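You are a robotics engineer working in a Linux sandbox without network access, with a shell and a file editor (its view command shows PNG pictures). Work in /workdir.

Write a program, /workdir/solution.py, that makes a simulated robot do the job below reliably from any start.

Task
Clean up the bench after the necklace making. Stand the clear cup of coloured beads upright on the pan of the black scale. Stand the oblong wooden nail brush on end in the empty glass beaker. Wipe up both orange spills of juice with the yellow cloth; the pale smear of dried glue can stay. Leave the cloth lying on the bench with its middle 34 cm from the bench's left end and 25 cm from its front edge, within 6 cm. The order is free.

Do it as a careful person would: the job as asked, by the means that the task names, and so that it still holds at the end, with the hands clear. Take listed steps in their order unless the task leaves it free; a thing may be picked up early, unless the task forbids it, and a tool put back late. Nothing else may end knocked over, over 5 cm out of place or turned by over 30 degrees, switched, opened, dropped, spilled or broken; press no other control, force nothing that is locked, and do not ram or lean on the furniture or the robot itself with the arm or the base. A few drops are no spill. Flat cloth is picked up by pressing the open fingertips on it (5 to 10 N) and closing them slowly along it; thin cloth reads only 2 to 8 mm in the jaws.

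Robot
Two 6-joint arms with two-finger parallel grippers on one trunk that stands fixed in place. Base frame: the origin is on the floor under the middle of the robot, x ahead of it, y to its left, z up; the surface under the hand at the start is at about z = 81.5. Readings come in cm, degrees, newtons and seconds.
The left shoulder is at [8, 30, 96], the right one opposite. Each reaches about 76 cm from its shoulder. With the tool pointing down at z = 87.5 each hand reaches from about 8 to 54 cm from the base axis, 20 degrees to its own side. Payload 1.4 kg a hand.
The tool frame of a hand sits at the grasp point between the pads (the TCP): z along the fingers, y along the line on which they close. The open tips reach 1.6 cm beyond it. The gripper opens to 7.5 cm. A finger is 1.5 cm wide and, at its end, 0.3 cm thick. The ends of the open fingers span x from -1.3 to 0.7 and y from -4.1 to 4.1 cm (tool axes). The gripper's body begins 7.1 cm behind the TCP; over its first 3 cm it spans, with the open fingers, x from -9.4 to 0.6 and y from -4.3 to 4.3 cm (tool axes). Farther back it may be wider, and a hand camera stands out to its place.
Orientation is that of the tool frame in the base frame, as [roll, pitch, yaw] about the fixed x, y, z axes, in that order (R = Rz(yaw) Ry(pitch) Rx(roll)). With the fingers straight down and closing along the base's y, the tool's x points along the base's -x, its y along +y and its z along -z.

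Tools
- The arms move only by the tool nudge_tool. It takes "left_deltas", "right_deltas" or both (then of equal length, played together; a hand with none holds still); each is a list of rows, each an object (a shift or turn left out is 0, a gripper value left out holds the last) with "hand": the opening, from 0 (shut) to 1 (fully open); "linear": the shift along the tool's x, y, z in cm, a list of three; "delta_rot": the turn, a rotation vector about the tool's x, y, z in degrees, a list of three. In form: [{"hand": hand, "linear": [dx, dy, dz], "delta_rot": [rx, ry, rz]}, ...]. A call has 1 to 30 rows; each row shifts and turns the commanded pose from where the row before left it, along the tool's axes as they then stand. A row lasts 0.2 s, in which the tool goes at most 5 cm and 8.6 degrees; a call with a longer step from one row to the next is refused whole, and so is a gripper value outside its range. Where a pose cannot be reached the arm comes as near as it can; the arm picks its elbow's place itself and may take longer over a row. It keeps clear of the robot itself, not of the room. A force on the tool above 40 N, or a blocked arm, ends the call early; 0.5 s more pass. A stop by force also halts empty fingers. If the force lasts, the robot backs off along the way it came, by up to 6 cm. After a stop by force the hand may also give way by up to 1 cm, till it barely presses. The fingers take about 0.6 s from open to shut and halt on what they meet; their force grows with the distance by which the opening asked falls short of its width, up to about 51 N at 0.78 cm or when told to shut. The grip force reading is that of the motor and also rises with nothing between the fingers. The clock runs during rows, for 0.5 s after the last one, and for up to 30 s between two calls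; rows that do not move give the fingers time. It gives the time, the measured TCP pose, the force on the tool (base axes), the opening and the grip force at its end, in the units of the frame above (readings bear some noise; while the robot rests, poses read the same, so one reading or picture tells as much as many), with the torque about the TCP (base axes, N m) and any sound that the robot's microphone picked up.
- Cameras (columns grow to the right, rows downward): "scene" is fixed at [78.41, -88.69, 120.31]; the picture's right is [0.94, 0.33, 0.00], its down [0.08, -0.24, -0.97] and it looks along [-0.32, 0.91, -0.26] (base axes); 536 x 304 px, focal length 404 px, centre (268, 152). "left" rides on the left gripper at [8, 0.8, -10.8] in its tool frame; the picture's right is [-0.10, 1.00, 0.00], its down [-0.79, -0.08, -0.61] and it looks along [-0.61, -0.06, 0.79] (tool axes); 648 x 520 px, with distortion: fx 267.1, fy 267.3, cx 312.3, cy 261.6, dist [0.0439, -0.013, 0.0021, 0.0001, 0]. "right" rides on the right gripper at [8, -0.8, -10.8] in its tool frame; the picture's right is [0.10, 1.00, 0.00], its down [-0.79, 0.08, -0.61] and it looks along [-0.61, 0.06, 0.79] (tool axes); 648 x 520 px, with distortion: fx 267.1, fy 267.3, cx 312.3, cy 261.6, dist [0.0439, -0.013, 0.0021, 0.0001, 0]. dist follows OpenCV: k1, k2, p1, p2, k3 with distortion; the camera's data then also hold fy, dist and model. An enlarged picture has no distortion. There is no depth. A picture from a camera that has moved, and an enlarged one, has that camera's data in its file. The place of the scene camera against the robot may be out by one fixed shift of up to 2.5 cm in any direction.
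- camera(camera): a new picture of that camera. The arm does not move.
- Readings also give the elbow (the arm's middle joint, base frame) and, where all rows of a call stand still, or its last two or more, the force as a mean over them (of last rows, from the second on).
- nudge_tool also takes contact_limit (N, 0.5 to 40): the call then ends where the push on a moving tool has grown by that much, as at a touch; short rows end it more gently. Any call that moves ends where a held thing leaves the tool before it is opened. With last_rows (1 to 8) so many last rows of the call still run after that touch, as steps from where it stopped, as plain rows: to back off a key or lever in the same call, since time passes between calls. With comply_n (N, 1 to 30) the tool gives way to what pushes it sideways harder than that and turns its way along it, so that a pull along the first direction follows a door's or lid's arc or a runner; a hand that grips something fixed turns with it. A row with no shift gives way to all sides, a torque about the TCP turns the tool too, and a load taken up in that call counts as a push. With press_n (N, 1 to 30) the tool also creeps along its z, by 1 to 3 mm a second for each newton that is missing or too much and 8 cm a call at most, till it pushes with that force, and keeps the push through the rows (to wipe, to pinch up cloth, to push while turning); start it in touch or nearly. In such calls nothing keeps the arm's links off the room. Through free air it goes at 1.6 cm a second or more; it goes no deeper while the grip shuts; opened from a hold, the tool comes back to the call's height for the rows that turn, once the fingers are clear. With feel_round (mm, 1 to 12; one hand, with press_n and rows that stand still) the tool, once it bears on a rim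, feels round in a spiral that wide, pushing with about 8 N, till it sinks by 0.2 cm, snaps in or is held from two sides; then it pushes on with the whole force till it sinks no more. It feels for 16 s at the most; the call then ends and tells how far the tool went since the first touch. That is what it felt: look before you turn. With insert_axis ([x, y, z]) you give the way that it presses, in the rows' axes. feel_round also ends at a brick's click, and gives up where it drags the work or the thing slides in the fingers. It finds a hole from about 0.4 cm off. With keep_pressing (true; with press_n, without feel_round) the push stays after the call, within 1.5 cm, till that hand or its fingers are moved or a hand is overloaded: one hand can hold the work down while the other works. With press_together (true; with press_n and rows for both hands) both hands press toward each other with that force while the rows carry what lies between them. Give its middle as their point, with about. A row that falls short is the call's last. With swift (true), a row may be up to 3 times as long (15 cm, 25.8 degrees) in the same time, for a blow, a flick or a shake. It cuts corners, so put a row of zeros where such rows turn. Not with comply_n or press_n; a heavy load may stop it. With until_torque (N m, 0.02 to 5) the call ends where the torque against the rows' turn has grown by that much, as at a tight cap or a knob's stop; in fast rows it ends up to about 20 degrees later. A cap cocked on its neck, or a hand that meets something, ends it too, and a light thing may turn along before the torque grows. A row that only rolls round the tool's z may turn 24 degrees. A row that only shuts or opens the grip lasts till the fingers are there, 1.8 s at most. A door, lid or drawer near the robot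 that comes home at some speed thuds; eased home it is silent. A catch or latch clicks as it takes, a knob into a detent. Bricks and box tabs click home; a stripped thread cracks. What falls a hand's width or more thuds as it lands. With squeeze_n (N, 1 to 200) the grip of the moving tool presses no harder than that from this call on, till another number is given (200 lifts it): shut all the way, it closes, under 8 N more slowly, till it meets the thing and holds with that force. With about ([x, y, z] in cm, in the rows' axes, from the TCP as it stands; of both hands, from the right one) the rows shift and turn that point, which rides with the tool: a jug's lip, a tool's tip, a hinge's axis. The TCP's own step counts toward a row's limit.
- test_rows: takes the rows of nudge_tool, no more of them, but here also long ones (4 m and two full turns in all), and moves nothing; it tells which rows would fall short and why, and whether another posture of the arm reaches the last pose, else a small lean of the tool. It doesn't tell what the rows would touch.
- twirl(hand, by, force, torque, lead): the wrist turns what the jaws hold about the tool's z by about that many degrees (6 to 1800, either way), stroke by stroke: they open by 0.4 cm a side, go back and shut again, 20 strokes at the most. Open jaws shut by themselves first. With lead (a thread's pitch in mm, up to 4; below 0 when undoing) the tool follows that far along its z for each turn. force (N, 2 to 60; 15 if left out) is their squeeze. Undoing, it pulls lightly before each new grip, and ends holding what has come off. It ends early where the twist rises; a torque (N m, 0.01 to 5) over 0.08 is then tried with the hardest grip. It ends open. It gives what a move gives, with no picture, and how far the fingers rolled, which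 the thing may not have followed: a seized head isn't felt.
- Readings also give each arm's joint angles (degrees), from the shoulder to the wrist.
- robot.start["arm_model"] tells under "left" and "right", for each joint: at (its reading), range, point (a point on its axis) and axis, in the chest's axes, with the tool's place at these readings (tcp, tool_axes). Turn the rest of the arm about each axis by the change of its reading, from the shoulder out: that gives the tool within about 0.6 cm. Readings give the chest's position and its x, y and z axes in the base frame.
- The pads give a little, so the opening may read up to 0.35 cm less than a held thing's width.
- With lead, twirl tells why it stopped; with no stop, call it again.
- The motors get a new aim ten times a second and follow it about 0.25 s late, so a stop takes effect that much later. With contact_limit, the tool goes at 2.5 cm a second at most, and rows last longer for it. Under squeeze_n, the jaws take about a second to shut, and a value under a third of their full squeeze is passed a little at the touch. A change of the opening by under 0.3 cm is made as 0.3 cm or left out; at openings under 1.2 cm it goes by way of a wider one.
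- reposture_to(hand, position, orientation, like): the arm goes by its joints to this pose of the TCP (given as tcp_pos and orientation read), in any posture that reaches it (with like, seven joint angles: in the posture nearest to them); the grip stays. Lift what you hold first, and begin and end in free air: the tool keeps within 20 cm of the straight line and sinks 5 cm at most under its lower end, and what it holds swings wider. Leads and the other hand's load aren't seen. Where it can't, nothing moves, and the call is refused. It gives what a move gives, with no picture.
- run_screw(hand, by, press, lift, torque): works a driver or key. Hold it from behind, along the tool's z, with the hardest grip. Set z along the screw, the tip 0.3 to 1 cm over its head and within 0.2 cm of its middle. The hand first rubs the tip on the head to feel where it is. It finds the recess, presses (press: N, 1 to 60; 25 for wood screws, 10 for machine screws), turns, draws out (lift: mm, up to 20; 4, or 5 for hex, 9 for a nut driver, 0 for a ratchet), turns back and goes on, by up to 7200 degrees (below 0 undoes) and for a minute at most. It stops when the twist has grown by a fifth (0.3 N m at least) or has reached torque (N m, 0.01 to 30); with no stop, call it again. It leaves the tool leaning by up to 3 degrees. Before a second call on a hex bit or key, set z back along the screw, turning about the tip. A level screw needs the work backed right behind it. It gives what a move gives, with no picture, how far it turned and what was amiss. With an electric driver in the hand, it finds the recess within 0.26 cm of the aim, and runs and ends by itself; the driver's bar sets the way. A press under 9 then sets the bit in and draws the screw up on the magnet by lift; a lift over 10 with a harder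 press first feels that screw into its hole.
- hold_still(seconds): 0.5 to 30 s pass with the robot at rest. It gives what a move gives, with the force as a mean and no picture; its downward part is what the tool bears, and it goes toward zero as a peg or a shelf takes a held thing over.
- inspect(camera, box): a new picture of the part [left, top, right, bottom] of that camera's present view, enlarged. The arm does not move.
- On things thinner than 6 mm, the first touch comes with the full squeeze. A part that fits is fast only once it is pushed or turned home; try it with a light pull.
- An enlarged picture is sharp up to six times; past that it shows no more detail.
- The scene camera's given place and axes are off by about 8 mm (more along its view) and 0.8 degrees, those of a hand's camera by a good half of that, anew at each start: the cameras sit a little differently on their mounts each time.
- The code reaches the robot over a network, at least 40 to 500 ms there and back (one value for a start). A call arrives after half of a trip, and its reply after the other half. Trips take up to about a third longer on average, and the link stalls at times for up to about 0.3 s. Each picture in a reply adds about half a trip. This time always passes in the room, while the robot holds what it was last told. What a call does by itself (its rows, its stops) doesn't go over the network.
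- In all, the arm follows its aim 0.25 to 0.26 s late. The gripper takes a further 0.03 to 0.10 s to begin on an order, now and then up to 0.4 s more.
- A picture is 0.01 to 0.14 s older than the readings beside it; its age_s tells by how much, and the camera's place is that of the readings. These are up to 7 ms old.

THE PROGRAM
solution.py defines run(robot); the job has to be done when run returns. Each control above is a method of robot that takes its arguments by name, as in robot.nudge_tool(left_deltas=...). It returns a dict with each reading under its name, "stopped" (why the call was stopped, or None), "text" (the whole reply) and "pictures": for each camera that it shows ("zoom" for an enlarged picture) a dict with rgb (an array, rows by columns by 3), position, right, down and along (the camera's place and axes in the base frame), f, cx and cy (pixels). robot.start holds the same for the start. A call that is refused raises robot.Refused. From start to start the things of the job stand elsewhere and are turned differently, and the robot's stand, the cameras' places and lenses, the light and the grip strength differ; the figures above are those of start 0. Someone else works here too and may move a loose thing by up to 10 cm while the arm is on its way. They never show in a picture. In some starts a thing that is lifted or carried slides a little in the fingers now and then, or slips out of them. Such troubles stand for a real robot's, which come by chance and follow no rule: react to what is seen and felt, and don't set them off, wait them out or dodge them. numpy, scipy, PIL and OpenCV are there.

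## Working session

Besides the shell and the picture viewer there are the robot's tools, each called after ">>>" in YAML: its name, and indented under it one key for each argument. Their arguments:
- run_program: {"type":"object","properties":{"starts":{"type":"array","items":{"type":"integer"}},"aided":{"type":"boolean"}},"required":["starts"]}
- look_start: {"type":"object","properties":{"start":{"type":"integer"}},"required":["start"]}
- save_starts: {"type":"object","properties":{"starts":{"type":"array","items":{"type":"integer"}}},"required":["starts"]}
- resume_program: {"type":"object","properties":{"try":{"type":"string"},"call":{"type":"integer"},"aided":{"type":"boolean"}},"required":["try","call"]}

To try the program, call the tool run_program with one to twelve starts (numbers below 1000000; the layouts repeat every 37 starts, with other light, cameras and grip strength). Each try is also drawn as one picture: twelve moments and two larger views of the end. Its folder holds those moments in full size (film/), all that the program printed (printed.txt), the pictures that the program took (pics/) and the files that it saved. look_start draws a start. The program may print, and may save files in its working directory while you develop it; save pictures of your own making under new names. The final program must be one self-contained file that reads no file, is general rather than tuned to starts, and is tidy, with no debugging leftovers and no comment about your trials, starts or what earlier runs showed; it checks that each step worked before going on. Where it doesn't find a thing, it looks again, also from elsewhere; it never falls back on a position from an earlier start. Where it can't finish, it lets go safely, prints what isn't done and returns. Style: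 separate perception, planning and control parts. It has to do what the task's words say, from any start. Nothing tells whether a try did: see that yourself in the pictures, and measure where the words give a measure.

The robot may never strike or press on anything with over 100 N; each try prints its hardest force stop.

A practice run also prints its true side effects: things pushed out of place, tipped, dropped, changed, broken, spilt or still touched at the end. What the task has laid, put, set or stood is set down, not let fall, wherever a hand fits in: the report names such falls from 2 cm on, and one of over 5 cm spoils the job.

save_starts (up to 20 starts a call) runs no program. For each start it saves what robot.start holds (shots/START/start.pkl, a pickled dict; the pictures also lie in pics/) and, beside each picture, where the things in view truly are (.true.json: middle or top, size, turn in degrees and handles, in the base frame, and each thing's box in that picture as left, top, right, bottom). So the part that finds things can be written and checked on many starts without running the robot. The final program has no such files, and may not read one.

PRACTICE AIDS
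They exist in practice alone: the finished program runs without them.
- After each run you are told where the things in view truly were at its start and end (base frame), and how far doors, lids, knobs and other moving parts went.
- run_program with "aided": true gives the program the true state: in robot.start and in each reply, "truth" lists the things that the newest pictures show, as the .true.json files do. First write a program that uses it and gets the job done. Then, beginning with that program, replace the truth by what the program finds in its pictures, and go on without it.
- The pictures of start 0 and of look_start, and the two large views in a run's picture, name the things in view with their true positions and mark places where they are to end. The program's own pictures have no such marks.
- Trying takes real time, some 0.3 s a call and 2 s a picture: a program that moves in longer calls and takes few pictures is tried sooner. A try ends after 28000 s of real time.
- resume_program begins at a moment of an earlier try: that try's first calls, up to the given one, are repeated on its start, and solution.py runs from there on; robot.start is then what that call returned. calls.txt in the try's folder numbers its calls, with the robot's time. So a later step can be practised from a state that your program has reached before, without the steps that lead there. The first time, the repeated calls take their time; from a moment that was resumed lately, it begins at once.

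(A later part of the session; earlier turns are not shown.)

>>> run_program:
  starts: [30007,30008,30009,30010,30011,30012,30013,30014,30015,30016,30017,30018]

```text
start 30007: the program ran to its end; ended at 263 s after 143 calls; force stops 0; side effects: none; picture: runs/037_start30007/film.png
truly, at the start (base frame, cm): bead cup middle [40.4, -26.8, 85.8], turned -80.0 degrees; kitchen scale pan top [61.8, -23.0, 83.3], turned -90.0 degrees; nail brush middle [46.6, 30.0, 83.2], turned -78.0 degrees; lab beaker middle [27.5, -17.4, 86.2], turned -173.0 degrees; cleaning cloth middle [56.2, 5.8, 81.6], its own corners [[43.9, 18.4, 81.6], [43.5, -5.5, 81.7], [67.7, -6.2, 81.6], [68.1, 17.7, 81.6]], 100% lying open; long workbench top [56.0, -45.0, 81.5], turned -90.0 degrees; index card middle [32.0, 27.0, 81.6], turned -90.0 degrees; rubber stamp middle [53.0, 30.0, 85.4], turned -90.0 degrees; battery tester middle [57.0, -60.0, 82.9], turned -98.0 degrees; plywood offcut middle [52.0, -34.0, 81.8], turned -40.0 degrees; ink pad middle [70.0, 26.0, 82.3], turned -90.0 degrees; battery tray middle [56.0, -74.0, 82.4], turned -90.0 degrees; kitchen scale tare button middle [51.4, -28.5, 83.4], slid to -0.0 (shut 0.0, open 0.2); rechargeable battery middle [56.0, -78.2, 82.6], turned 0.0 degrees; battery charger middle [66.0, -45.0, 82.9], turned -90.0 degrees; failed print middle [61.0, -83.0, 82.3], turned -90.0 degrees
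truly, at the end (base frame, cm): bead cup middle [61.3, -23.3, 87.6], turned -118.0 degrees; kitchen scale pan top [61.8, -23.0, 83.3], turned -90.0 degrees; nail brush middle [27.4, -16.8, 86.6], turned 113.0 degrees; lab beaker middle [27.5, -17.4, 86.2], turned -172.0 degrees; cleaning cloth middle [44.9, 7.2, 82.2], its own corners [[41.5, 10.9, 82.1], [39.0, 9.2, 82.6], [47.0, -3.6, 81.6], [47.6, 19.2, 81.6]], 35% lying open; index card middle [32.0, 27.0, 81.6], turned -90.0 degrees; tester spring contact middle [52.1, -59.3, 84.1], slid to -0.0 (shut 0.0, open 0.4); plywood offcut middle [52.0, -34.0, 81.8], turned -40.0 degrees; rubber stamp middle [53.0, 30.0, 85.4], turned -90.0 degrees; battery tester middle [57.0, -60.0, 82.9], turned -98.0 degrees; kitchen scale tare button middle [51.4, -28.5, 83.4], slid to -0.0 (shut 0.0, open 0.2); test key middle [59.2, -60.3, 84.4], slid to -0.0 (shut 0.0, open 0.2); rechargeable battery middle [56.0, -70.2, 82.6], turned 0.0 degrees
truly, parts that move: kitchen scale tare button slides from 0 (shut) to 2 (open) mm: -0 at the start, -0 to -0 on the way, -0 at the end; test key slides from 0 (shut) to 2 (open) mm: -0 at the start, -0 to -0 on the way, -0 at the end; left spring contact slides from 0 (shut) to 4 (open) mm: -0 at the start, -0 to -0 on the way, -0 at the end; right spring contact slides from 0 (shut) to 4 (open) mm: -0 at the start, -0 to -0 on the way, -0 at the end; charger switch turns from -12 (shut) to 12 (open) degrees: -12 at the start, -12 to -12 on the way, -12 at the end; tester spring contact slides from 0 (shut) to 4 (open) mm: -0 at the start, -0 to -0 on the way, -0 at the end

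start 30008: the program ran to its end; ended at 286 s after 155 calls; force stops 0; side effects: none; picture: runs/037_start30008/film.png
truly, at the start (base frame, cm): bead cup middle [40.9, 15.2, 85.8], turned -125.0 degrees; kitchen scale pan top [61.8, 7.0, 83.3], turned -90.0 degrees; nail brush middle [45.9, 55.5, 83.2], turned 55.0 degrees; lab beaker middle [24.6, 16.5, 86.2], turned -31.0 degrees; cleaning cloth middle [56.2, 35.8, 81.6], its own corners [[43.9, 48.4, 81.6], [43.5, 24.5, 81.7], [67.7, 23.8, 81.6], [68.1, 47.7, 81.6]], 100% lying open; long workbench top [56.0, -15.0, 81.5], turned -90.0 degrees; tester spring contact middle [52.1, -29.3, 84.1], slid to -0.0 (shut 0.0, open 0.4); battery tester middle [57.0, -30.0, 82.9], turned -98.0 degrees; battery tray middle [56.0, -44.0, 82.4], turned -90.0 degrees; rechargeable battery middle [56.0, -48.2, 82.6], turned 0.0 degrees; right spring contact middle [61.1, -16.8, 84.1], slid to -0.0 (shut 0.0, open 0.4); left spring contact middle [61.1, -13.2, 84.1], slid to -0.0 (shut 0.0, open 0.4); plywood offcut middle [52.0, -4.0, 81.8], turned -40.0 degrees; battery charger middle [66.0, -15.0, 82.9], turned -90.0 degrees; kitchen scale tare button middle [51.4, 1.5, 83.4], slid to -0.0 (shut 0.0, open 0.2); kitchen scale middle [60.0, 7.0, 82.4], turned -90.0 degrees
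truly, at the end (base frame, cm): bead cup middle [59.7, 7.7, 87.6], turned -86.0 degrees; kitchen scale pan top [61.8, 7.0, 83.3], turned -90.0 degrees; nail brush middle [25.0, 15.9, 86.6], turned 94.0 degrees; lab beaker middle [24.7, 16.4, 86.2], turned -31.0 degrees; cleaning cloth middle [45.8, 38.5, 82.4], its own corners [[41.9, 41.6, 81.6], [41.0, 32.4, 83.4], [51.7, 34.1, 81.6], [47.3, 49.2, 81.6]], 27% lying open; long workbench top [56.0, -15.0, 81.5], turned -90.0 degrees; index card middle [32.0, 57.0, 81.6], turned -90.0 degrees; cross screwdriver middle [50.0, -63.0, 83.0], turned -84.0 degrees; rubber stamp middle [53.0, 60.0, 85.4], turned -90.0 degrees; rechargeable battery middle [56.0, -48.2, 82.6], turned 0.0 degrees; battery tray middle [56.0, -44.0, 82.4], turned -90.0 degrees; tester spring contact middle [52.1, -29.3, 84.1], slid to -0.0 (shut 0.0, open 0.4)
truly, parts that move: tester spring contact slides from 0 (shut) to 4 (open) mm: -0 at the start, -0 to -0 on the way, -0 at the end; right spring contact slides from 0 (shut) to 4 (open) mm: -0 at the start, -0 to -0 on the way, -0 at the end; left spring contact slides from 0 (shut) to 4 (open) mm: -0 at the start, -0 to -0 on the way, -0 at the end; kitchen scale tare button slides from 0 (shut) to 2 (open) mm: -0 at the start, -0 to -0 on the way, -0 at the end; charger switch turns from -12 (shut) to 12 (open) degrees: -12 at the start, -12 to -12 on the way, -12 at the end; test key slides from 0 (shut) to 2 (open) mm: -0 at the start, -0 to -0 on the way, -0 at the end

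start 30009: the program ran to its end; ended at 365 s after 188 calls; force stops 0; side effects: none; picture: runs/037_start30009/film.png
truly, at the start (base frame, cm): bead cup middle [42.8, -24.5, 85.8], turned 74.0 degrees; kitchen scale pan top [61.8, -33.0, 83.3], turned -90.0 degrees; nail brush middle [42.1, 18.2, 83.2], turned 96.0 degrees; lab beaker middle [24.5, -21.0, 86.2], turned -92.0 degrees; cleaning cloth middle [56.2, -4.2, 81.6], its own corners [[43.9, 8.4, 81.6], [43.5, -15.5, 81.7], [67.7, -16.2, 81.6], [68.1, 7.7, 81.6]], 100% lying open; index card middle [32.0, 17.0, 81.6], turned -90.0 degrees; rubber stamp middle [53.0, 20.0, 85.4], turned -90.0 degrees; kitchen scale tare button middle [51.4, -38.5, 83.4], slid to -0.0 (shut 0.0, open 0.2); plywood offcut middle [52.0, -44.0, 81.8], turned -40.0 degrees; kitchen scale middle [60.0, -33.0, 82.4], turned -90.0 degrees; ink pad middle [70.0, 16.0, 82.3], turned -90.0 degrees; right spring contact middle [61.1, -56.8, 84.1], slid to -0.0 (shut 0.0, open 0.4); plywood offcut middle [73.0, -22.0, 81.8], turned -110.0 degrees; battery charger middle [66.0, -55.0, 82.9], turned -90.0 degrees
truly, at the end (base frame, cm): bead cup middle [61.0, -32.8, 87.6], turned 30.0 degrees; kitchen scale pan top [61.8, -33.0, 83.3], turned -90.0 degrees; nail brush middle [24.4, -21.1, 86.6], turned -77.0 degrees; lab beaker middle [24.5, -20.9, 86.2], turned -92.0 degrees; cleaning cloth middle [44.9, -6.3, 82.6], its own corners [[41.9, -9.7, 82.2], [39.8, -8.5, 85.1], [47.5, -14.5, 81.6], [41.8, 5.5, 81.8]], 29% lying open; long workbench top [56.0, -55.0, 81.5], turned -90.0 degrees; plywood offcut middle [52.0, -44.0, 81.8], turned -40.0 degrees; kitchen scale tare button middle [51.4, -38.5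, 83.4], slid to -0.0 (shut 0.0, open 0.2); index card middle [32.0, 17.0, 81.6], turned -90.0 degrees
truly, parts that move: kitchen scale tare button slides from 0 (shut) to 2 (open) mm: -0 at the start, -0 to -0 on the way, -0 at the end; right spring contact slides from 0 (shut) to 4 (open) mm: -0 at the start, -0 to -0 on the way, -0 at the end; left spring contact slides from 0 (shut) to 4 (open) mm: -0 at the start, -0 to -0 on the way, -0 at the end; charger switch turns from -12 (shut) to 12 (open) degrees: -12 at the start, -12 to -12 on the way, -12 at the end; tester spring contact slides from 0 (shut) to 4 (open) mm: -0 at the start, -0 to -0 on the way, -0 at the end; test key slides from 0 (shut) to 2 (open) mm: -0 at the start, -0 to -0 on the way, -0 at the end

start 30010: the program ran to its end; ended at 451 s after 187 calls; force stops 0; side effects: none; picture: runs/037_start30010/film.png
truly, at the start (base frame, cm): bead cup middle [42.7, -33.3, 85.8], turned 67.0 degrees; kitchen scale pan top [61.8, -33.0, 83.3], turned -90.0 degrees; nail brush middle [42.8, 16.0, 83.2], turned -56.0 degrees; lab beaker middle [28.6, -25.8, 86.2], turned 59.0 degrees; cleaning cloth middle [56.2, -4.2, 81.6], its own corners [[43.9, 8.4, 81.6], [43.5, -15.5, 81.7], [67.7, -16.2, 81.6], [68.1, 7.7, 81.6]], 100% lying open; long workbench top [56.0, -55.0, 81.5], turned -90.0 degrees; kitchen scale tare button middle [51.4, -38.5, 83.4], slid to -0.0 (shut 0.0, open 0.2); kitchen scale middle [60.0, -33.0, 82.4], turned -90.0 degrees; plywood offcut middle [52.0, -44.0, 81.8], turned -40.0 degrees; index card middle [32.0, 17.0, 81.6], turned -90.0 degrees; rubber stamp middle [53.0, 20.0, 85.4], turned -90.0 degrees; plywood offcut middle [73.0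, -22.0, 81.8], turned -110.0 degrees; left spring contact middle [61.1, -53.2, 84.1], slid to -0.0 (shut 0.0, open 0.4); right spring contact middle [61.1, -56.8, 84.1], slid to -0.0 (shut 0.0, open 0.4); battery charger middle [66.0, -55.0, 82.9], turned -90.0 degrees; ink pad middle [70.0, 16.0, 82.3], turned -90.0 degrees
truly, at the end (base frame, cm): bead cup middle [60.5, -32.9, 87.6], turned 42.0 degrees; kitchen scale pan top [61.8, -33.0, 83.3], turned -90.0 degrees; nail brush middle [29.0, -26.0, 86.6], turned 117.0 degrees; lab beaker middle [28.6, -25.8, 86.2], turned 58.0 degrees; cleaning cloth middle [42.3, -5.3, 82.4], its own corners [[40.5, -0.7, 83.6], [36.5, -0.5, 82.3], [35.0, -8.9, 81.6], [46.5, 1.4, 81.6]], 27% lying open; long workbench top [56.0, -55.0, 81.5], turned -90.0 degrees; plywood offcut middle [52.0, -44.0, 81.8], turned -40.0 degrees; kitchen scale tare button middle [51.4, -38.5, 83.4], slid to -0.0 (shut 0.0, open 0.2); index card middle [32.0, 17.0, 81.6], turned -90.0 degrees
truly, parts that move: kitchen scale tare button slides from 0 (shut) to 2 (open) mm: -0 at the start, -0 to -0 on the way, -0 at the end; left spring contact slides from 0 (shut) to 4 (open) mm: -0 at the start, -0 to -0 on the way, -0 at the end; right spring contact slides from 0 (shut) to 4 (open) mm: -0 at the start, -0 to -0 on the way, -0 at the end; charger switch turns from -12 (shut) to 12 (open) degrees: -12 at the start, -12 to -12 on the way, -12 at the end; tester spring contact slides from 0 (shut) to 4 (open) mm: -0 at the start, -0 to -0 on the way, -0 at the end; test key slides from 0 (shut) to 2 (open) mm: -0 at the start, -0 to -0 on the way, -0 at the end

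start 30011: the program ran to its end; ended at 334 s after 167 calls; force stops 0; side effects: none; picture: runs/037_start30011/film.png
truly, at the start (base frame, cm): bead cup middle [40.3, -17.8, 85.8], turned 155.0 degrees; kitchen scale pan top [61.8, -23.0, 83.3], turned -90.0 degrees; nail brush middle [47.2, 31.1, 83.2], turned -90.0 degrees; lab beaker middle [23.3, -12.3, 86.2], turned 15.0 degrees; cleaning cloth middle [56.2, 5.8, 81.6], its own corners [[43.9, 18.4, 81.6], [43.5, -5.5, 81.7], [67.7, -6.2, 81.6], [68.1, 17.7, 81.6]], 100% lying open; index card middle [32.0, 27.0, 81.6], turned -90.0 degrees; kitchen scale tare button middle [51.4, -28.5, 83.4], slid to -0.0 (shut 0.0, open 0.2); rubber stamp middle [53.0, 30.0, 85.4], turned -90.0 degrees; plywood offcut middle [52.0, -34.0, 81.8], turned -40.0 degrees; kitchen scale middle [60.0, -23.0, 82.4], turned -90.0 degrees; left spring contact middle [61.1, -43.2, 84.1], slid to -0.0 (shut 0.0, open 0.4); ink pad middle [70.0, 26.0, 82.3], turned -90.0 degrees; battery charger middle [66.0, -45.0, 82.9], turned -90.0 degrees; battery tester middle [57.0, -60.0, 82.9], turned -98.0 degrees; test key middle [59.2, -60.3, 84.4], slid to -0.0 (shut 0.0, open 0.2); plywood offcut middle [73.0, -12.0, 81.8], turned -110.0 degrees
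truly, at the end (base frame, cm): bead cup middle [60.9, -23.0, 87.6], turned 112.0 degrees; kitchen scale pan top [61.8, -23.0, 83.3], turned -90.0 degrees; lab beaker middle [23.4, -12.3, 86.2], turned 14.0 degrees; cleaning cloth middle [46.9, 5.7, 82.5], its own corners [[41.6, 5.8, 82.3], [42.0, 3.2, 82.0], [48.2, -2.3, 81.6], [49.2, 14.1, 81.6]], 24% lying open; index card middle [32.0, 27.0, 81.6], turned -90.0 degrees; plywood offcut middle [52.0, -34.0, 81.8], turned -40.0 degrees; battery tester middle [57.0, -60.0, 82.9], turned -98.0 degrees; kitchen scale tare button middle [51.4, -28.5, 83.4], slid to -0.0 (shut 0.0, open 0.2); rubber stamp middle [53.0, 30.0, 85.4], turned -90.0 degrees; test key middle [59.2, -60.3, 84.4], slid to -0.0 (shut 0.0, open 0.2); rechargeable battery middle [56.0, -70.2, 82.6], turned 0.0 degrees; left spring contact middle [61.1, -43.2, 84.1], slid to -0.0 (shut 0.0, open 0.4)
truly, parts that move: kitchen scale tare button slides from 0 (shut) to 2 (open) mm: -0 at the start, -0 to -0 on the way, -0 at the end; left spring contact slides from 0 (shut) to 4 (open) mm: -0 at the start, -0 to -0 on the way, -0 at the end; test key slides from 0 (shut) to 2 (open) mm: -0 at the start, -0 to -0 on the way, -0 at the end; right spring contact slides from 0 (shut) to 4 (open) mm: -0 at the start, -0 to -0 on the way, -0 at the end; charger switch turns from -12 (shut) to 12 (open) degrees: -12 at the start, -12 to -12 on the way, -12 at the end; tester spring contact slides from 0 (shut) to 4 (open) mm: -0 at the start, -0 to -0 on the way, -0 at the end

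start 30012: the program ran to its end; ended at 289 s after 148 calls; force stops 0; side effects: none; picture: runs/037_start30012/film.png
truly, at the start (base frame, cm): bead cup middle [42.9, -19.4, 85.8], turned -107.0 degrees; kitchen scale pan top [61.8, -23.0, 83.3], turned -90.0 degrees; nail brush middle [42.0, 33.5, 83.2], turned 98.0 degrees; lab beaker middle [32.7, -14.8, 86.2], turned 4.0 degrees; cleaning cloth middle [56.2, 5.8, 81.6], its own corners [[43.9, 18.4, 81.6], [43.5, -5.5, 81.7], [67.7, -6.2, 81.6], [68.1, 17.7, 81.6]], 100% lying open; long workbench top [56.0, -45.0, 81.5], turned -90.0 degrees; index card middle [32.0, 27.0, 81.6], turned -90.0 degrees; kitchen scale tare button middle [51.4, -28.5, 83.4], slid to -0.0 (shut 0.0, open 0.2); rubber stamp middle [53.0, 30.0, 85.4], turned -90.0 degrees; plywood offcut middle [52.0, -34.0, 81.8], turned -40.0 degrees; kitchen scale middle [60.0, -23.0, 82.4], turned -90.0 degrees; ink pad middle [70.0, 26.0, 82.3], turned -90.0 degrees; battery charger middle [66.0, -45.0, 82.9], turned -90.0 degrees; battery tester middle [57.0, -60.0, 82.9], turned -98.0 degrees; test key middle [59.2, -60.3, 84.4], slid to -0.0 (shut 0.0, open 0.2); plywood offcut middle [73.0, -12.0, 81.8], turned -110.0 degrees
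truly, at the end (base frame, cm): bead cup middle [60.7, -22.8, 87.6], turned -133.0 degrees; kitchen scale pan top [61.8, -23.0, 83.3], turned -90.0 degrees; lab beaker middle [32.8, -14.7, 86.2], turned 4.0 degrees; cleaning cloth middle [46.7, 6.5, 82.4], its own corners [[41.1, 8.8, 81.6], [39.8, 5.0, 81.7], [47.6, -5.3, 81.6], [53.4, 16.5, 81.6]], 42% lying open; long workbench top [56.0, -45.0, 81.5], turned -90.0 degrees; index card middle [32.0, 27.0, 81.6], turned -90.0 degrees; plywood offcut middle [52.0, -34.0, 81.8], turned -40.0 degrees; battery tester middle [57.0, -60.0, 82.9], turned -98.0 degrees; rubber stamp middle [53.0, 30.0, 85.4], turned -90.0 degrees; test key middle [59.2, -60.3, 84.4], slid to -0.0 (shut 0.0, open 0.2); kitchen scale tare button middle [51.4, -28.5, 83.4], slid to -0.0 (shut 0.0, open 0.2); rechargeable battery middle [56.0, -70.2, 82.6], turned 0.0 degrees
truly, parts that move: kitchen scale tare button slides from 0 (shut) to 2 (open) mm: -0 at the start, -0 to -0 on the way, -0 at the end; test key slides from 0 (shut) to 2 (open) mm: -0 at the start, -0 to -0 on the way, -0 at the end; left spring contact slides from 0 (shut) to 4 (open) mm: -0 at the start, -0 to -0 on the way, -0 at the end; right spring contact slides from 0 (shut) to 4 (open) mm: -0 at the start, -0 to -0 on the way, -0 at the end; charger switch turns from -12 (shut) to 12 (open) degrees: -12 at the start, -12 to -12 on the way, -12 at the end; tester spring contact slides from 0 (shut) to 4 (open) mm: -0 at the start, -0 to -0 on the way, -0 at the end; tools drawer slides from 0 (shut) to 350 (open) mm: 0 at the start, 0 to 0 on the way, 0 at the end

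start 30013: the program ran to its end; ended at 426 s after 187 calls; force stops 0; side effects: none; picture: runs/037_start30013/film.png
truly, at the start (base frame, cm): bead cup middle [42.4, -25.8, 85.8], turned -94.0 degrees; kitchen scale pan top [61.8, -23.0, 83.3], turned -90.0 degrees; nail brush middle [45.4, 30.4, 83.2], turned 86.0 degrees; lab beaker middle [28.8, -19.7, 86.2], turned 88.0 degrees; cleaning cloth middle [56.2, 5.8, 81.6], its own corners [[43.9, 18.4, 81.6], [43.5, -5.5, 81.7], [67.7, -6.2, 81.6], [68.1, 17.7, 81.6]], 100% lying open; index card middle [32.0, 27.0, 81.6], turned -90.0 degrees; rubber stamp middle [53.0, 30.0, 85.4], turned -90.0 degrees; kitchen scale tare button middle [51.4, -28.5, 83.4], slid to -0.0 (shut 0.0, open 0.2); plywood offcut middle [52.0, -34.0, 81.8], turned -40.0 degrees; ink pad middle [70.0, 26.0, 82.3], turned -90.0 degrees; kitchen scale middle [60.0, -23.0, 82.4], turned -90.0 degrees; tester spring contact middle [52.1, -59.3, 84.1], slid to -0.0 (shut 0.0, open 0.4); battery tester middle [57.0, -60.0, 82.9], turned -98.0 degrees; test key middle [59.2, -60.3, 84.4], slid to -0.0 (shut 0.0, open 0.2)
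truly, at the end (base frame, cm): bead cup middle [60.6, -22.6, 87.6], turned -117.0 degrees; kitchen scale pan top [61.8, -23.0, 83.3], turned -90.0 degrees; nail brush middle [29.6, -19.9, 86.6], turned -114.0 degrees; lab beaker middle [29.1, -19.6, 86.2], turned 88.0 degrees; cleaning cloth middle [43.2, 5.8, 82.4], its own corners [[39.6, 6.9, 81.9], [37.9, 6.0, 81.6], [44.7, -2.3, 81.6], [48.0, 14.1, 81.6]], 25% lying open; index card middle [32.0, 27.0, 81.6], turned -90.0 degrees; plywood offcut middle [52.0, -34.0, 81.8], turned -40.0 degrees; rubber stamp middle [53.0, 30.0, 85.4], turned -90.0 degrees; battery tester middle [57.0, -60.0, 82.9], turned -98.0 degrees; kitchen scale tare button middle [51.4, -28.5, 83.4], slid to -0.0 (shut 0.0, open 0.2); test key middle [59.2, -60.3, 84.4], slid to -0.0 (shut 0.0, open 0.2); rechargeable battery middle [56.0, -70.2, 82.6], turned 0.0 degrees
truly, parts that move: kitchen scale tare button slides from 0 (shut) to 2 (open) mm: -0 at the start, -0 to -0 on the way, -0 at the end; tester spring contact slides from 0 (shut) to 4 (open) mm: -0 at the start, -0 to -0 on the way, -0 at the end; test key slides from 0 (shut) to 2 (open) mm: -0 at the start, -0 to -0 on the way, -0 at the end; left spring contact slides from 0 (shut) to 4 (open) mm: -0 at the start, -0 to -0 on the way, -0 at the end; right spring contact slides from 0 (shut) to 4 (open) mm: -0 at the start, -0 to -0 on the way, -0 at the end; charger switch turns from -12 (shut) to 12 (open) degrees: -12 at the start, -12 to -12 on the way, -12 at the end

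start 30014: the program ran to its end; ended at 315 s after 162 calls; force stops 0; side effects: none; picture: runs/037_start30014/film.png
truly, at the start (base frame, cm): bead cup middle [39.7, -18.0, 85.8], turned 95.0 degrees; kitchen scale pan top [61.8, -23.0, 83.3], turned -90.0 degrees; nail brush middle [42.3, 32.7, 83.2], turned -151.0 degrees; lab beaker middle [27.6, -19.2, 86.2], turned -173.0 degrees; cleaning cloth middle [56.2, 5.8, 81.6], its own corners [[43.9, 18.4, 81.6], [43.5, -5.5, 81.7], [67.7, -6.2, 81.6], [68.1, 17.7, 81.6]], 100% lying open; index card middle [32.0, 27.0, 81.6], turned -90.0 degrees; kitchen scale tare button middle [51.4, -28.5, 83.4], slid to -0.0 (shut 0.0, open 0.2); rubber stamp middle [53.0, 30.0, 85.4], turned -90.0 degrees; plywood offcut middle [52.0, -34.0, 81.8], turned -40.0 degrees; kitchen scale middle [60.0, -23.0, 82.4], turned -90.0 degrees; ink pad middle [70.0, 26.0, 82.3], turned -90.0 degrees; battery charger middle [66.0, -45.0, 82.9], turned -90.0 degrees; battery tester middle [57.0, -60.0, 82.9], turned -98.0 degrees; test key middle [59.2, -60.3, 84.4], slid to -0.0 (shut 0.0, open 0.2); plywood offcut middle [73.0, -12.0, 81.8], turned -110.0 degrees
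truly, at the end (base frame, cm): bead cup middle [60.5, -22.1, 87.6], turned 54.0 degrees; kitchen scale pan top [61.8, -23.0, 83.3], turned -90.0 degrees; nail brush middle [27.2, -18.6, 86.6], turned -68.0 degrees; lab beaker middle [27.6, -19.2, 86.2], turned -173.0 degrees; cleaning cloth middle [45.2, 6.6, 82.4], its own corners [[42.1, 10.3, 81.6], [38.8, 5.7, 81.6], [47.8, -3.0, 81.6], [50.3, 15.9, 81.6]], 31% lying open; long workbench top [56.0, -45.0, 81.5], turned -90.0 degrees; index card middle [32.0, 27.0, 81.6], turned -90.0 degrees; tester spring contact middle [52.1, -59.3, 84.1], slid to -0.0 (shut 0.0, open 0.4); plywood offcut middle [52.0, -34.0, 81.8], turned -40.0 degrees; battery tester middle [57.0, -60.0, 82.9], turned -98.0 degrees; kitchen scale tare button middle [51.4, -28.5, 83.4], slid to -0.0 (shut 0.0, open 0.2); test key middle [59.2, -60.3, 84.4], slid to -0.0 (shut 0.0, open 0.2); rubber stamp middle [53.0, 30.0, 85.4], turned -90.0 degrees; rechargeable battery middle [56.0, -70.2, 82.6], turned 0.0 degrees
truly, parts that move: kitchen scale tare button slides from 0 (shut) to 2 (open) mm: -0 at the start, -0 to -0 on the way, -0 at the end; test key slides from 0 (shut) to 2 (open) mm: -0 at the start, -0 to -0 on the way, -0 at the end; left spring contact slides from 0 (shut) to 4 (open) mm: -0 at the start, -0 to -0 on the way, -0 at the end; right spring contact slides from 0 (shut) to 4 (open) mm: -0 at the start, -0 to -0 on the way, -0 at the end; charger switch turns from -12 (shut) to 12 (open) degrees: -12 at the start, -12 to -12 on the way, -12 at the end; tester spring contact slides from 0 (shut) to 4 (open) mm: -0 at the start, -0 to -0 on the way, -0 at the end

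start 30015: the program ran to its end; ended at 326 s after 168 calls; force stops 0; side effects: none; picture: runs/037_start30015/film.png
truly, at the start (base frame, cm): bead cup middle [42.2, -24.5, 85.8], turned -161.0 degrees; kitchen scale pan top [61.8, -23.0, 83.3], turned -90.0 degrees; nail brush middle [42.4, 31.2, 83.2], turned -160.0 degrees; lab beaker middle [30.8, -19.7, 86.2], turned -118.0 degrees; cleaning cloth middle [56.2, 5.8, 81.6], its own corners [[43.9, 18.4, 81.6], [43.5, -5.5, 81.7], [67.7, -6.2, 81.6], [68.1, 17.7, 81.6]], 100% lying open; index card middle [32.0, 27.0, 81.6], turned -90.0 degrees; rubber stamp middle [53.0, 30.0, 85.4], turned -90.0 degrees; kitchen scale tare button middle [51.4, -28.5, 83.4], slid to -0.0 (shut 0.0, open 0.2); plywood offcut middle [52.0, -34.0, 81.8], turned -40.0 degrees; ink pad middle [70.0, 26.0, 82.3], turned -90.0 degrees; kitchen scale middle [60.0, -23.0, 82.4], turned -90.0 degrees; left spring contact middle [61.1, -43.2, 84.1], slid to -0.0 (shut 0.0, open 0.4); tester spring contact middle [52.1, -59.3, 84.1], slid to -0.0 (shut 0.0, open 0.4); battery charger middle [66.0, -45.0, 82.9], turned -90.0 degrees; battery tester middle [57.0, -60.0, 82.9], turned -98.0 degrees; test key middle [59.2, -60.3, 84.4], slid to -0.0 (shut 0.0, open 0.2)
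truly, at the end (base frame, cm): bead cup middle [59.7, -22.6, 87.6], turned 166.0 degrees; kitchen scale pan top [61.8, -23.0, 83.3], turned -90.0 degrees; nail brush middle [30.7, -19.5, 86.6], turned -57.0 degrees; lab beaker middle [30.7, -19.7, 86.2], turned -119.0 degrees; cleaning cloth middle [44.9, 8.0, 82.3], its own corners [[39.6, 9.1, 81.6], [38.4, 6.1, 82.0], [48.2, -1.9, 81.6], [46.0, 20.4, 81.6]], 35% lying open; index card middle [32.0, 27.0, 81.6], turned -90.0 degrees; plywood offcut middle [52.0, -34.0, 81.8], turned -40.0 degrees; kitchen scale tare button middle [51.4, -28.5, 83.4], slid to -0.0 (shut 0.0, open 0.2); battery tester middle [57.0, -60.0, 82.9], turned -98.0 degrees; rubber stamp middle [53.0, 30.0, 85.4], turned -90.0 degrees; test key middle [59.2, -60.3, 84.4], slid to -0.0 (shut 0.0, open 0.2); left spring contact middle [61.1, -43.2, 84.1], slid to -0.0 (shut 0.0, open 0.4); rechargeable battery middle [56.0, -70.2, 82.6], turned 0.0 degrees
truly, parts that move: kitchen scale tare button slides from 0 (shut) to 2 (open) mm: -0 at the start, -0 to -0 on the way, -0 at the end; left spring contact slides from 0 (shut) to 4 (open) mm: -0 at the start, -0 to -0 on the way, -0 at the end; tester spring contact slides from 0 (shut) to 4 (open) mm: -0 at the start, -0 to -0 on the way, -0 at the end; test key slides from 0 (shut) to 2 (open) mm: -0 at the start, -0 to -0 on the way, -0 at the end; right spring contact slides from 0 (shut) to 4 (open) mm: -0 at the start, -0 to -0 on the way, -0 at the end; charger switch turns from -12 (shut) to 12 (open) degrees: -12 at the start, -12 to -12 on the way, -12 at the end

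start 30016: the program ran to its end; ended at 266 s after 149 calls; force stops 0; side effects: none; picture: runs/037_start30016/film.png
truly, at the start (base frame, cm): bead cup middle [38.3, -22.8, 85.8], turned -93.0 degrees; kitchen scale pan top [61.8, -23.0, 83.3], turned -90.0 degrees; nail brush middle [45.3, 24.7, 83.2], turned 58.0 degrees; lab beaker middle [24.7, -17.8, 86.2], turned -19.0 degrees; cleaning cloth middle [56.2, 5.8, 81.6], its own corners [[43.9, 18.4, 81.6], [43.5, -5.5, 81.7], [67.7, -6.2, 81.6], [68.1, 17.7, 81.6]], 100% lying open; index card middle [32.0, 27.0, 81.6], turned -90.0 degrees; rubber stamp middle [53.0, 30.0, 85.4], turned -90.0 degrees; kitchen scale tare button middle [51.4, -28.5, 83.4], slid to -0.0 (shut 0.0, open 0.2); plywood offcut middle [52.0, -34.0, 81.8], turned -40.0 degrees; ink pad middle [70.0, 26.0, 82.3], turned -90.0 degrees; kitchen scale middle [60.0, -23.0, 82.4], turned -90.0 degrees; tester spring contact middle [52.1, -59.3, 84.1], slid to -0.0 (shut 0.0, open 0.4); battery charger middle [66.0, -45.0, 82.9], turned -90.0 degrees; battery tester middle [57.0, -60.0, 82.9], turned -98.0 degrees; test key middle [59.2, -60.3, 84.4], slid to -0.0 (shut 0.0, open 0.2); charger switch middle [69.5, -47.7, 84.6], turned to -12.0 degrees (shut -12.0, open 12.0)
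truly, at the end (base frame, cm): bead cup middle [59.9, -22.5, 87.6], turned -127.0 degrees; kitchen scale pan top [61.8, -23.0, 83.3], turned -90.0 degrees; nail brush middle [24.9, -17.7, 86.6], turned 91.0 degrees; lab beaker middle [24.8, -17.8, 86.2], turned -19.0 degrees; cleaning cloth middle [44.9, 8.2, 82.4], its own corners [[41.6, 11.1, 82.8], [38.5, 6.1, 81.6], [50.0, 1.6, 81.6], [46.8, 18.4, 81.6]], 29% lying open; index card middle [32.0, 27.0, 81.6], turned -90.0 degrees; plywood offcut middle [52.0, -34.0, 81.8], turned -40.0 degrees; kitchen scale tare button middle [51.4, -28.5, 83.4], slid to -0.0 (shut 0.0, open 0.2); rubber stamp middle [53.0, 30.0, 85.4], turned -90.0 degrees; battery tester middle [57.0, -60.0, 82.9], turned -98.0 degrees; test key middle [59.2, -60.3, 84.4], slid to -0.0 (shut 0.0, open 0.2); rechargeable battery middle [56.0, -70.2, 82.6], turned 0.0 degrees
truly, parts that move: kitchen scale tare button slides from 0 (shut) to 2 (open) mm: -0 at the start, -0 to -0 on the way, -0 at the end; tester spring contact slides from 0 (shut) to 4 (open) mm: -0 at the start, -0 to -0 on the way, -0 at the end; test key slides from 0 (shut) to 2 (open) mm: -0 at the start, -0 to -0 on the way, -0 at the end; charger switch turns from -12 (shut) to 12 (open) degrees: -12 at the start, -12 to -12 on the way, -12 at the end; left spring contact slides from 0 (shut) to 4 (open) mm: -0 at the start, -0 to -0 on the way, -0 at the end; right spring contact slides from 0 (shut) to 4 (open) mm: -0 at the start, -0 to -0 on the way, -0 at the end

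start 30017: the program ran to its end; ended at 425 s after 205 calls; force stops 0; side effects: none; picture: runs/037_start30017/film.png
truly, at the start (base frame, cm): bead cup middle [36.0, -39.2, 85.8], turned -159.0 degrees; kitchen scale pan top [61.8, -38.0, 83.3], turned -90.0 degrees; nail brush middle [43.7, 8.1, 83.2], turned -40.0 degrees; lab beaker middle [23.6, -21.3, 86.2], turned -75.0 degrees; cleaning cloth middle [56.2, -9.2, 81.6], its own corners [[43.9, 3.4, 81.6], [43.5, -20.5, 81.7], [67.7, -21.2, 81.6], [68.1, 2.7, 81.6]], 100% lying open; long workbench top [56.0, -60.0, 81.5], turned -90.0 degrees; rubber stamp middle [53.0, 15.0, 85.4], turned -90.0 degrees; index card middle [32.0, 12.0, 81.6], turned -90.0 degrees; kitchen scale middle [60.0, -38.0, 82.4], turned -90.0 degrees; plywood offcut middle [52.0, -49.0, 81.8], turned -40.0 degrees; plywood offcut middle [73.0, -27.0, 81.8], turned -110.0 degrees; ink pad middle [70.0, 11.0, 82.3], turned -90.0 degrees; left spring contact middle [61.1, -58.2, 84.1], slid to -0.0 (shut 0.0, open 0.4); right spring contact middle [61.1, -61.8, 84.1], slid to -0.0 (shut 0.0, open 0.4); tools drawer middle [36.2, -7.0, 55.4], slid to 0.0 (shut 0.0, open 35.0); battery charger middle [66.0, -60.0, 82.9], turned -90.0 degrees
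truly, at the end (base frame, cm): bead cup middle [61.0, -38.0, 87.6], turned 178.0 degrees; kitchen scale pan top [61.8, -38.0, 83.3], turned -90.0 degrees; nail brush middle [23.7, -21.4, 86.6], turned -74.0 degrees; lab beaker middle [23.6, -21.3, 86.2], turned -76.0 degrees; cleaning cloth middle [46.1, -9.2, 82.5], its own corners [[44.3, -12.7, 81.6], [45.6, -11.8, 85.1], [54.4, -12.0, 81.6], [34.7, -5.7, 81.7]], 24% lying open; long workbench top [56.0, -60.0, 81.5], turned -90.0 degrees; plywood offcut middle [52.0, -49.0, 81.8], turned -40.0 degrees; index card middle [32.0, 12.0, 81.6], turned -90.0 degrees
truly, parts that move: left spring contact slides from 0 (shut) to 4 (open) mm: -0 at the start, -0 to -0 on the way, -0 at the end; right spring contact slides from 0 (shut) to 4 (open) mm: -0 at the start, -0 to -0 on the way, -0 at the end; tools drawer slides from 0 (shut) to 350 (open) mm: 0 at the start, 0 to 0 on the way, 0 at the end; charger switch turns from -12 (shut) to 12 (open) degrees: -12 at the start, -12 to -12 on the way, -12 at the end; kitchen scale tare button slides from 0 (shut) to 2 (open) mm: -0 at the start, -0 to -0 on the way, -0 at the end; test key slides from 0 (shut) to 2 (open) mm: -0 at the start, -0 to -0 on the way, -0 at the end; tester spring contact slides from 0 (shut) to 4 (open) mm: -0 at the start, -0 to -0 on the way, -0 at the end

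start 30018: the program ran to its end; ended at 303 s after 164 calls; force stops 0; side effects: none; picture: runs/037_start30018/film.png
truly, at the start (base frame, cm): bead cup middle [30.4, -12.2, 85.8], turned -99.0 degrees; kitchen scale pan top [61.8, -23.0, 83.3], turned -90.0 degrees; nail brush middle [43.3, 23.8, 83.2], turned 5.0 degrees; lab beaker middle [32.5, -21.4, 86.2], turned 0.0 degrees; cleaning cloth middle [56.2, 5.8, 81.6], its own corners [[43.9, 18.4, 81.6], [43.5, -5.5, 81.7], [67.7, -6.2, 81.6], [68.1, 17.7, 81.6]], 100% lying open; long workbench top [56.0, -45.0, 81.5], turned -90.0 degrees; index card middle [32.0, 27.0, 81.6], turned -90.0 degrees; kitchen scale tare button middle [51.4, -28.5, 83.4], slid to -0.0 (shut 0.0, open 0.2); rubber stamp middle [53.0, 30.0, 85.4], turned -90.0 degrees; plywood offcut middle [52.0, -34.0, 81.8], turned -40.0 degrees; kitchen scale middle [60.0, -23.0, 82.4], turned -90.0 degrees; ink pad middle [70.0, 26.0, 82.3], turned -90.0 degrees; battery charger middle [66.0, -45.0, 82.9], turned -90.0 degrees; battery tester middle [57.0, -60.0, 82.9], turned -98.0 degrees; plywood offcut middle [73.0, -12.0, 81.8], turned -110.0 degrees; controller board middle [71.0, -56.0, 82.0], turned -70.0 degrees
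truly, at the end (base frame, cm): bead cup middle [59.8, -23.1, 87.6], turned -103.0 degrees; kitchen scale pan top [61.8, -23.0, 83.3], turned -90.0 degrees; nail brush middle [33.2, -21.7, 86.6], turned 120.0 degrees; lab beaker middle [32.6, -21.5, 86.2], turned 0.0 degrees; cleaning cloth middle [46.3, 8.2, 82.3], its own corners [[40.4, 10.5, 81.6], [40.5, 3.7, 82.5], [50.5, -1.4, 81.6], [49.6, 20.2, 81.6]], 41% lying open; long workbench top [56.0, -45.0, 81.5], turned -90.0 degrees; index card middle [32.0, 27.0, 81.6], turned -90.0 degrees; tester spring contact middle [52.1, -59.3, 84.1], slid to -0.0 (shut 0.0, open 0.4); plywood offcut middle [52.0, -34.0, 81.8], turned -40.0 degrees; battery tester middle [57.0, -60.0, 82.9], turned -98.0 degrees; kitchen scale tare button middle [51.4, -28.5, 83.4], slid to -0.0 (shut 0.0, open 0.2); rubber stamp middle [53.0, 30.0, 85.4], turned -90.0 degrees; test key middle [59.2, -60.3, 84.4], slid to -0.0 (shut 0.0, open 0.2); rechargeable battery middle [56.0, -70.2, 82.6], turned 0.0 degrees
truly, parts that move: kitchen scale tare button slides from 0 (shut) to 2 (open) mm: -0 at the start, -0 to -0 on the way, -0 at the end; test key slides from 0 (shut) to 2 (open) mm: -0 at the start, -0 to -0 on the way, -0 at the end; left spring contact slides from 0 (shut) to 4 (open) mm: -0 at the start, -0 to -0 on the way, -0 at the end; right spring contact slides from 0 (shut) to 4 (open) mm: -0 at the start, -0 to -0 on the way, -0 at the end; charger switch turns from -12 (shut) to 12 (open) degrees: -12 at the start, -12 to -12 on the way, -12 at the end; tester spring contact slides from 0 (shut) to 4 (open) mm: -0 at the start, -0 to -0 on the way, -0 at the end; tools drawer slides from 0 (shut) to 350 (open) mm: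 0 at the start, 0 to 0 on the way, 0 at the end
```

```bash
cd /workdir; python3 dev/sum.py 037 | cut -c1-220; python3 dev/endv.py $(ls runs | grep ^037)
```

```text
037_start30007 cg 0.5 17.5; bg 3.5 51.0; rim 0.99; J 43.27 A557; pinch 0.56; J 0.16 A193; END 263s real 759 cpu 28
037_start30012 cg 0.47 19.2; bg 3.51 46.4; rim 1.0; J 42.01 A553; pinch 0.21; J 0.0 A220; END 289s real 768 cpu 29
037_start30016 cg 0.46 18.6; bg 3.5 49.7; rim 0.96; J 43.81 A561; pinch 0.46; J 0.0 A166; END 266s real 734 cpu 29
037_start30008 cg 0.53 18.9; bg 3.53 45.1; TURN; bg 3.5 45.1; rim 0.87; J 43.27 A560; pinch 0.5; J 0.07 A153; END 286s real 774 cpu 41
037_start30014 cg 0.47 18.8; bg 3.53 44.8; TURN; bg 3.49 45.3; rim 0.97; J 43.74 A559; pinch 0.41; J 0.04 A170; END 315s real 890 cpu 38
037_start30018 cg 0.47 19.5; bg 3.51 45.1; TURN; bg 3.51 46.1; rim 0.98; J 43.96 A543; pinch 0.2; J 0.0 A218; END 303s real 822 cpu 40
037_start30015 cg 0.51 18.5; bg 3.51 53.5; TURN; bg 3.51 52.8; rim 0.98; J 43.24 A559; pinch 0.59; J 0.0 A187; END 326s real 885 cpu 39
037_start30011 cg 0.46 16.8; bg 3.49 52.8; rim 0.92; J 43.24 A554; pinch 0.2; J 0.72 A159; pinch 0.65; J 0.02 A137; END 334s real 1087 cpu 31
037_start30009 cg 0.48 20.0; bg 3.5 46.2; rim 0.95; J 41.92 A566; pinch 0.2; J 0.77 A190; pinch 0.45; J 0.0 A159; pinch 0.49; J 0.0 A161; END 365s real 1349 cpu 31
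037_start30013 cg 0.42 18.9; bg 3.5 45.3; rim 1.0; J 43.4 A564; pinch 0.21; J 1.17 A157; pinch 0.38; J 0.0 A144; pinch 0.42; J 0.0 A141; END 426s real 1421 cpu 31
037_start30017 cg 0.48 19.1; bg 3.52 48.9; TURN; bg 3.49 45.9; rim 0.86; J 42.91 A505; pinch 0.22; J 0.43 A166; pinch 0.51; J 0.0 A131; pinch 0.51; J 0.0 A123; END 425s real 1371 cpu 39
037_start30010 cg 0.51 17.1; bg 3.51 51.0; TURN; bg 3.51 50.9; rim 1.0; J 42.88 A537; pinch 0.24; J 2.77 A178; pinch 0.36; J 0.0 A153; END 451s real 1487 cpu 39
```

View /workdir/view/a.png

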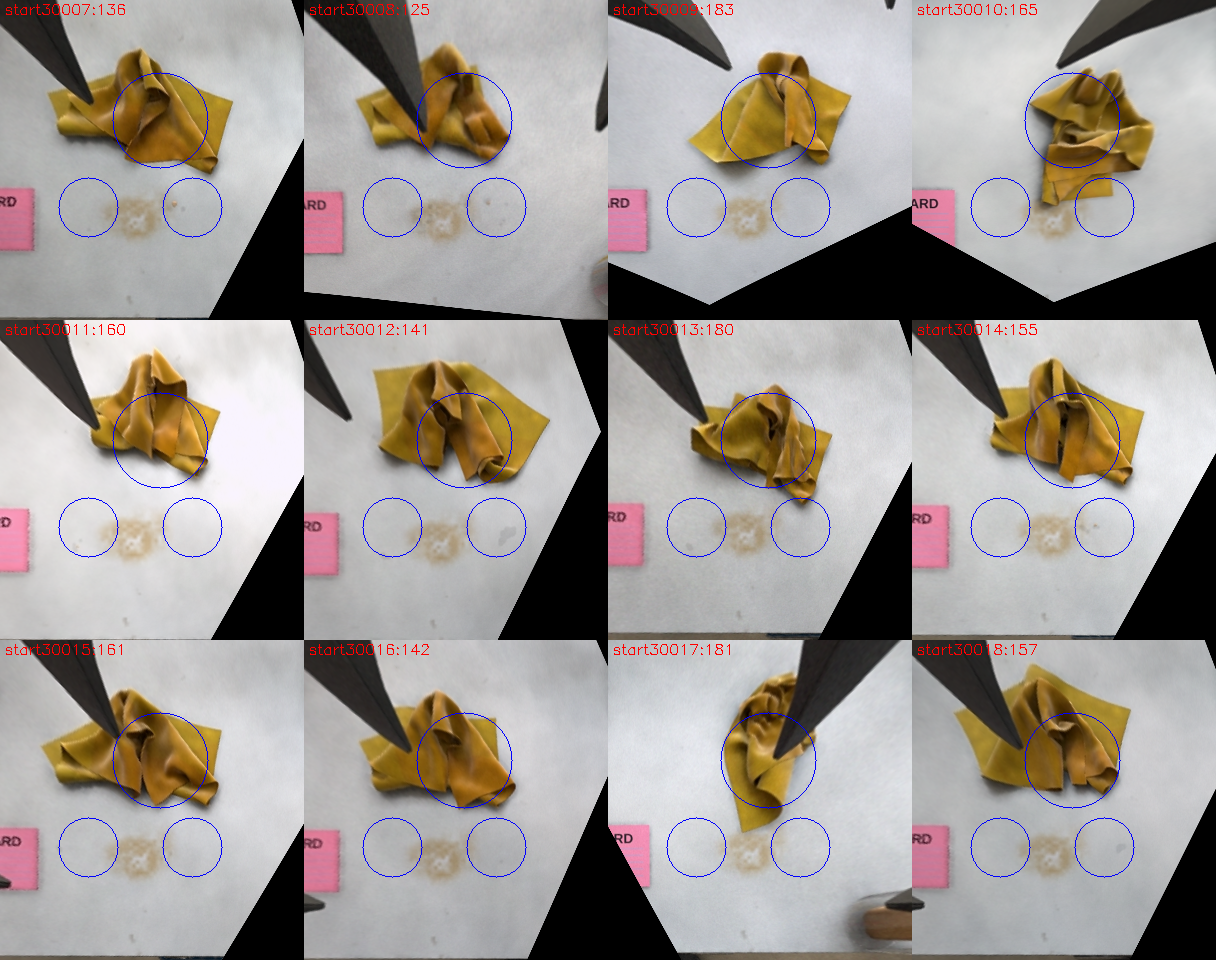

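```bash
cd /workdir && ls && cat dev/build.sh && wc -l src/*.py solution.py && ls runs | tail -15
```

```text
__pycache__
dev
pics
runs
shots
solution.py
src
start0
view
#!/bin/bash
cd /workdir; cat src/p*.py > solution.py
for f in "$@"; do [ "$f" = dev ] && cat dev/rec.py >> solution.py || cat "$f" >> solution.py; done
python -m py_compile solution.py && wc -l solution.py
   208 src/p1_geometry.py
   201 src/p2a_views.py
   520 src/p2b_finders.py
   564 src/p3_planning.py
   194 src/p4_control.py
   431 src/p5_job.py
  2181 solution.py
  4299 total
036_start84
036_start89
036_start97
037_start30007
037_start30008
037_start30009
037_start30010
037_start30011
037_start30012
037_start30013
037_start30014
037_start30015
037_start30016
037_start30017
037_start30018
```

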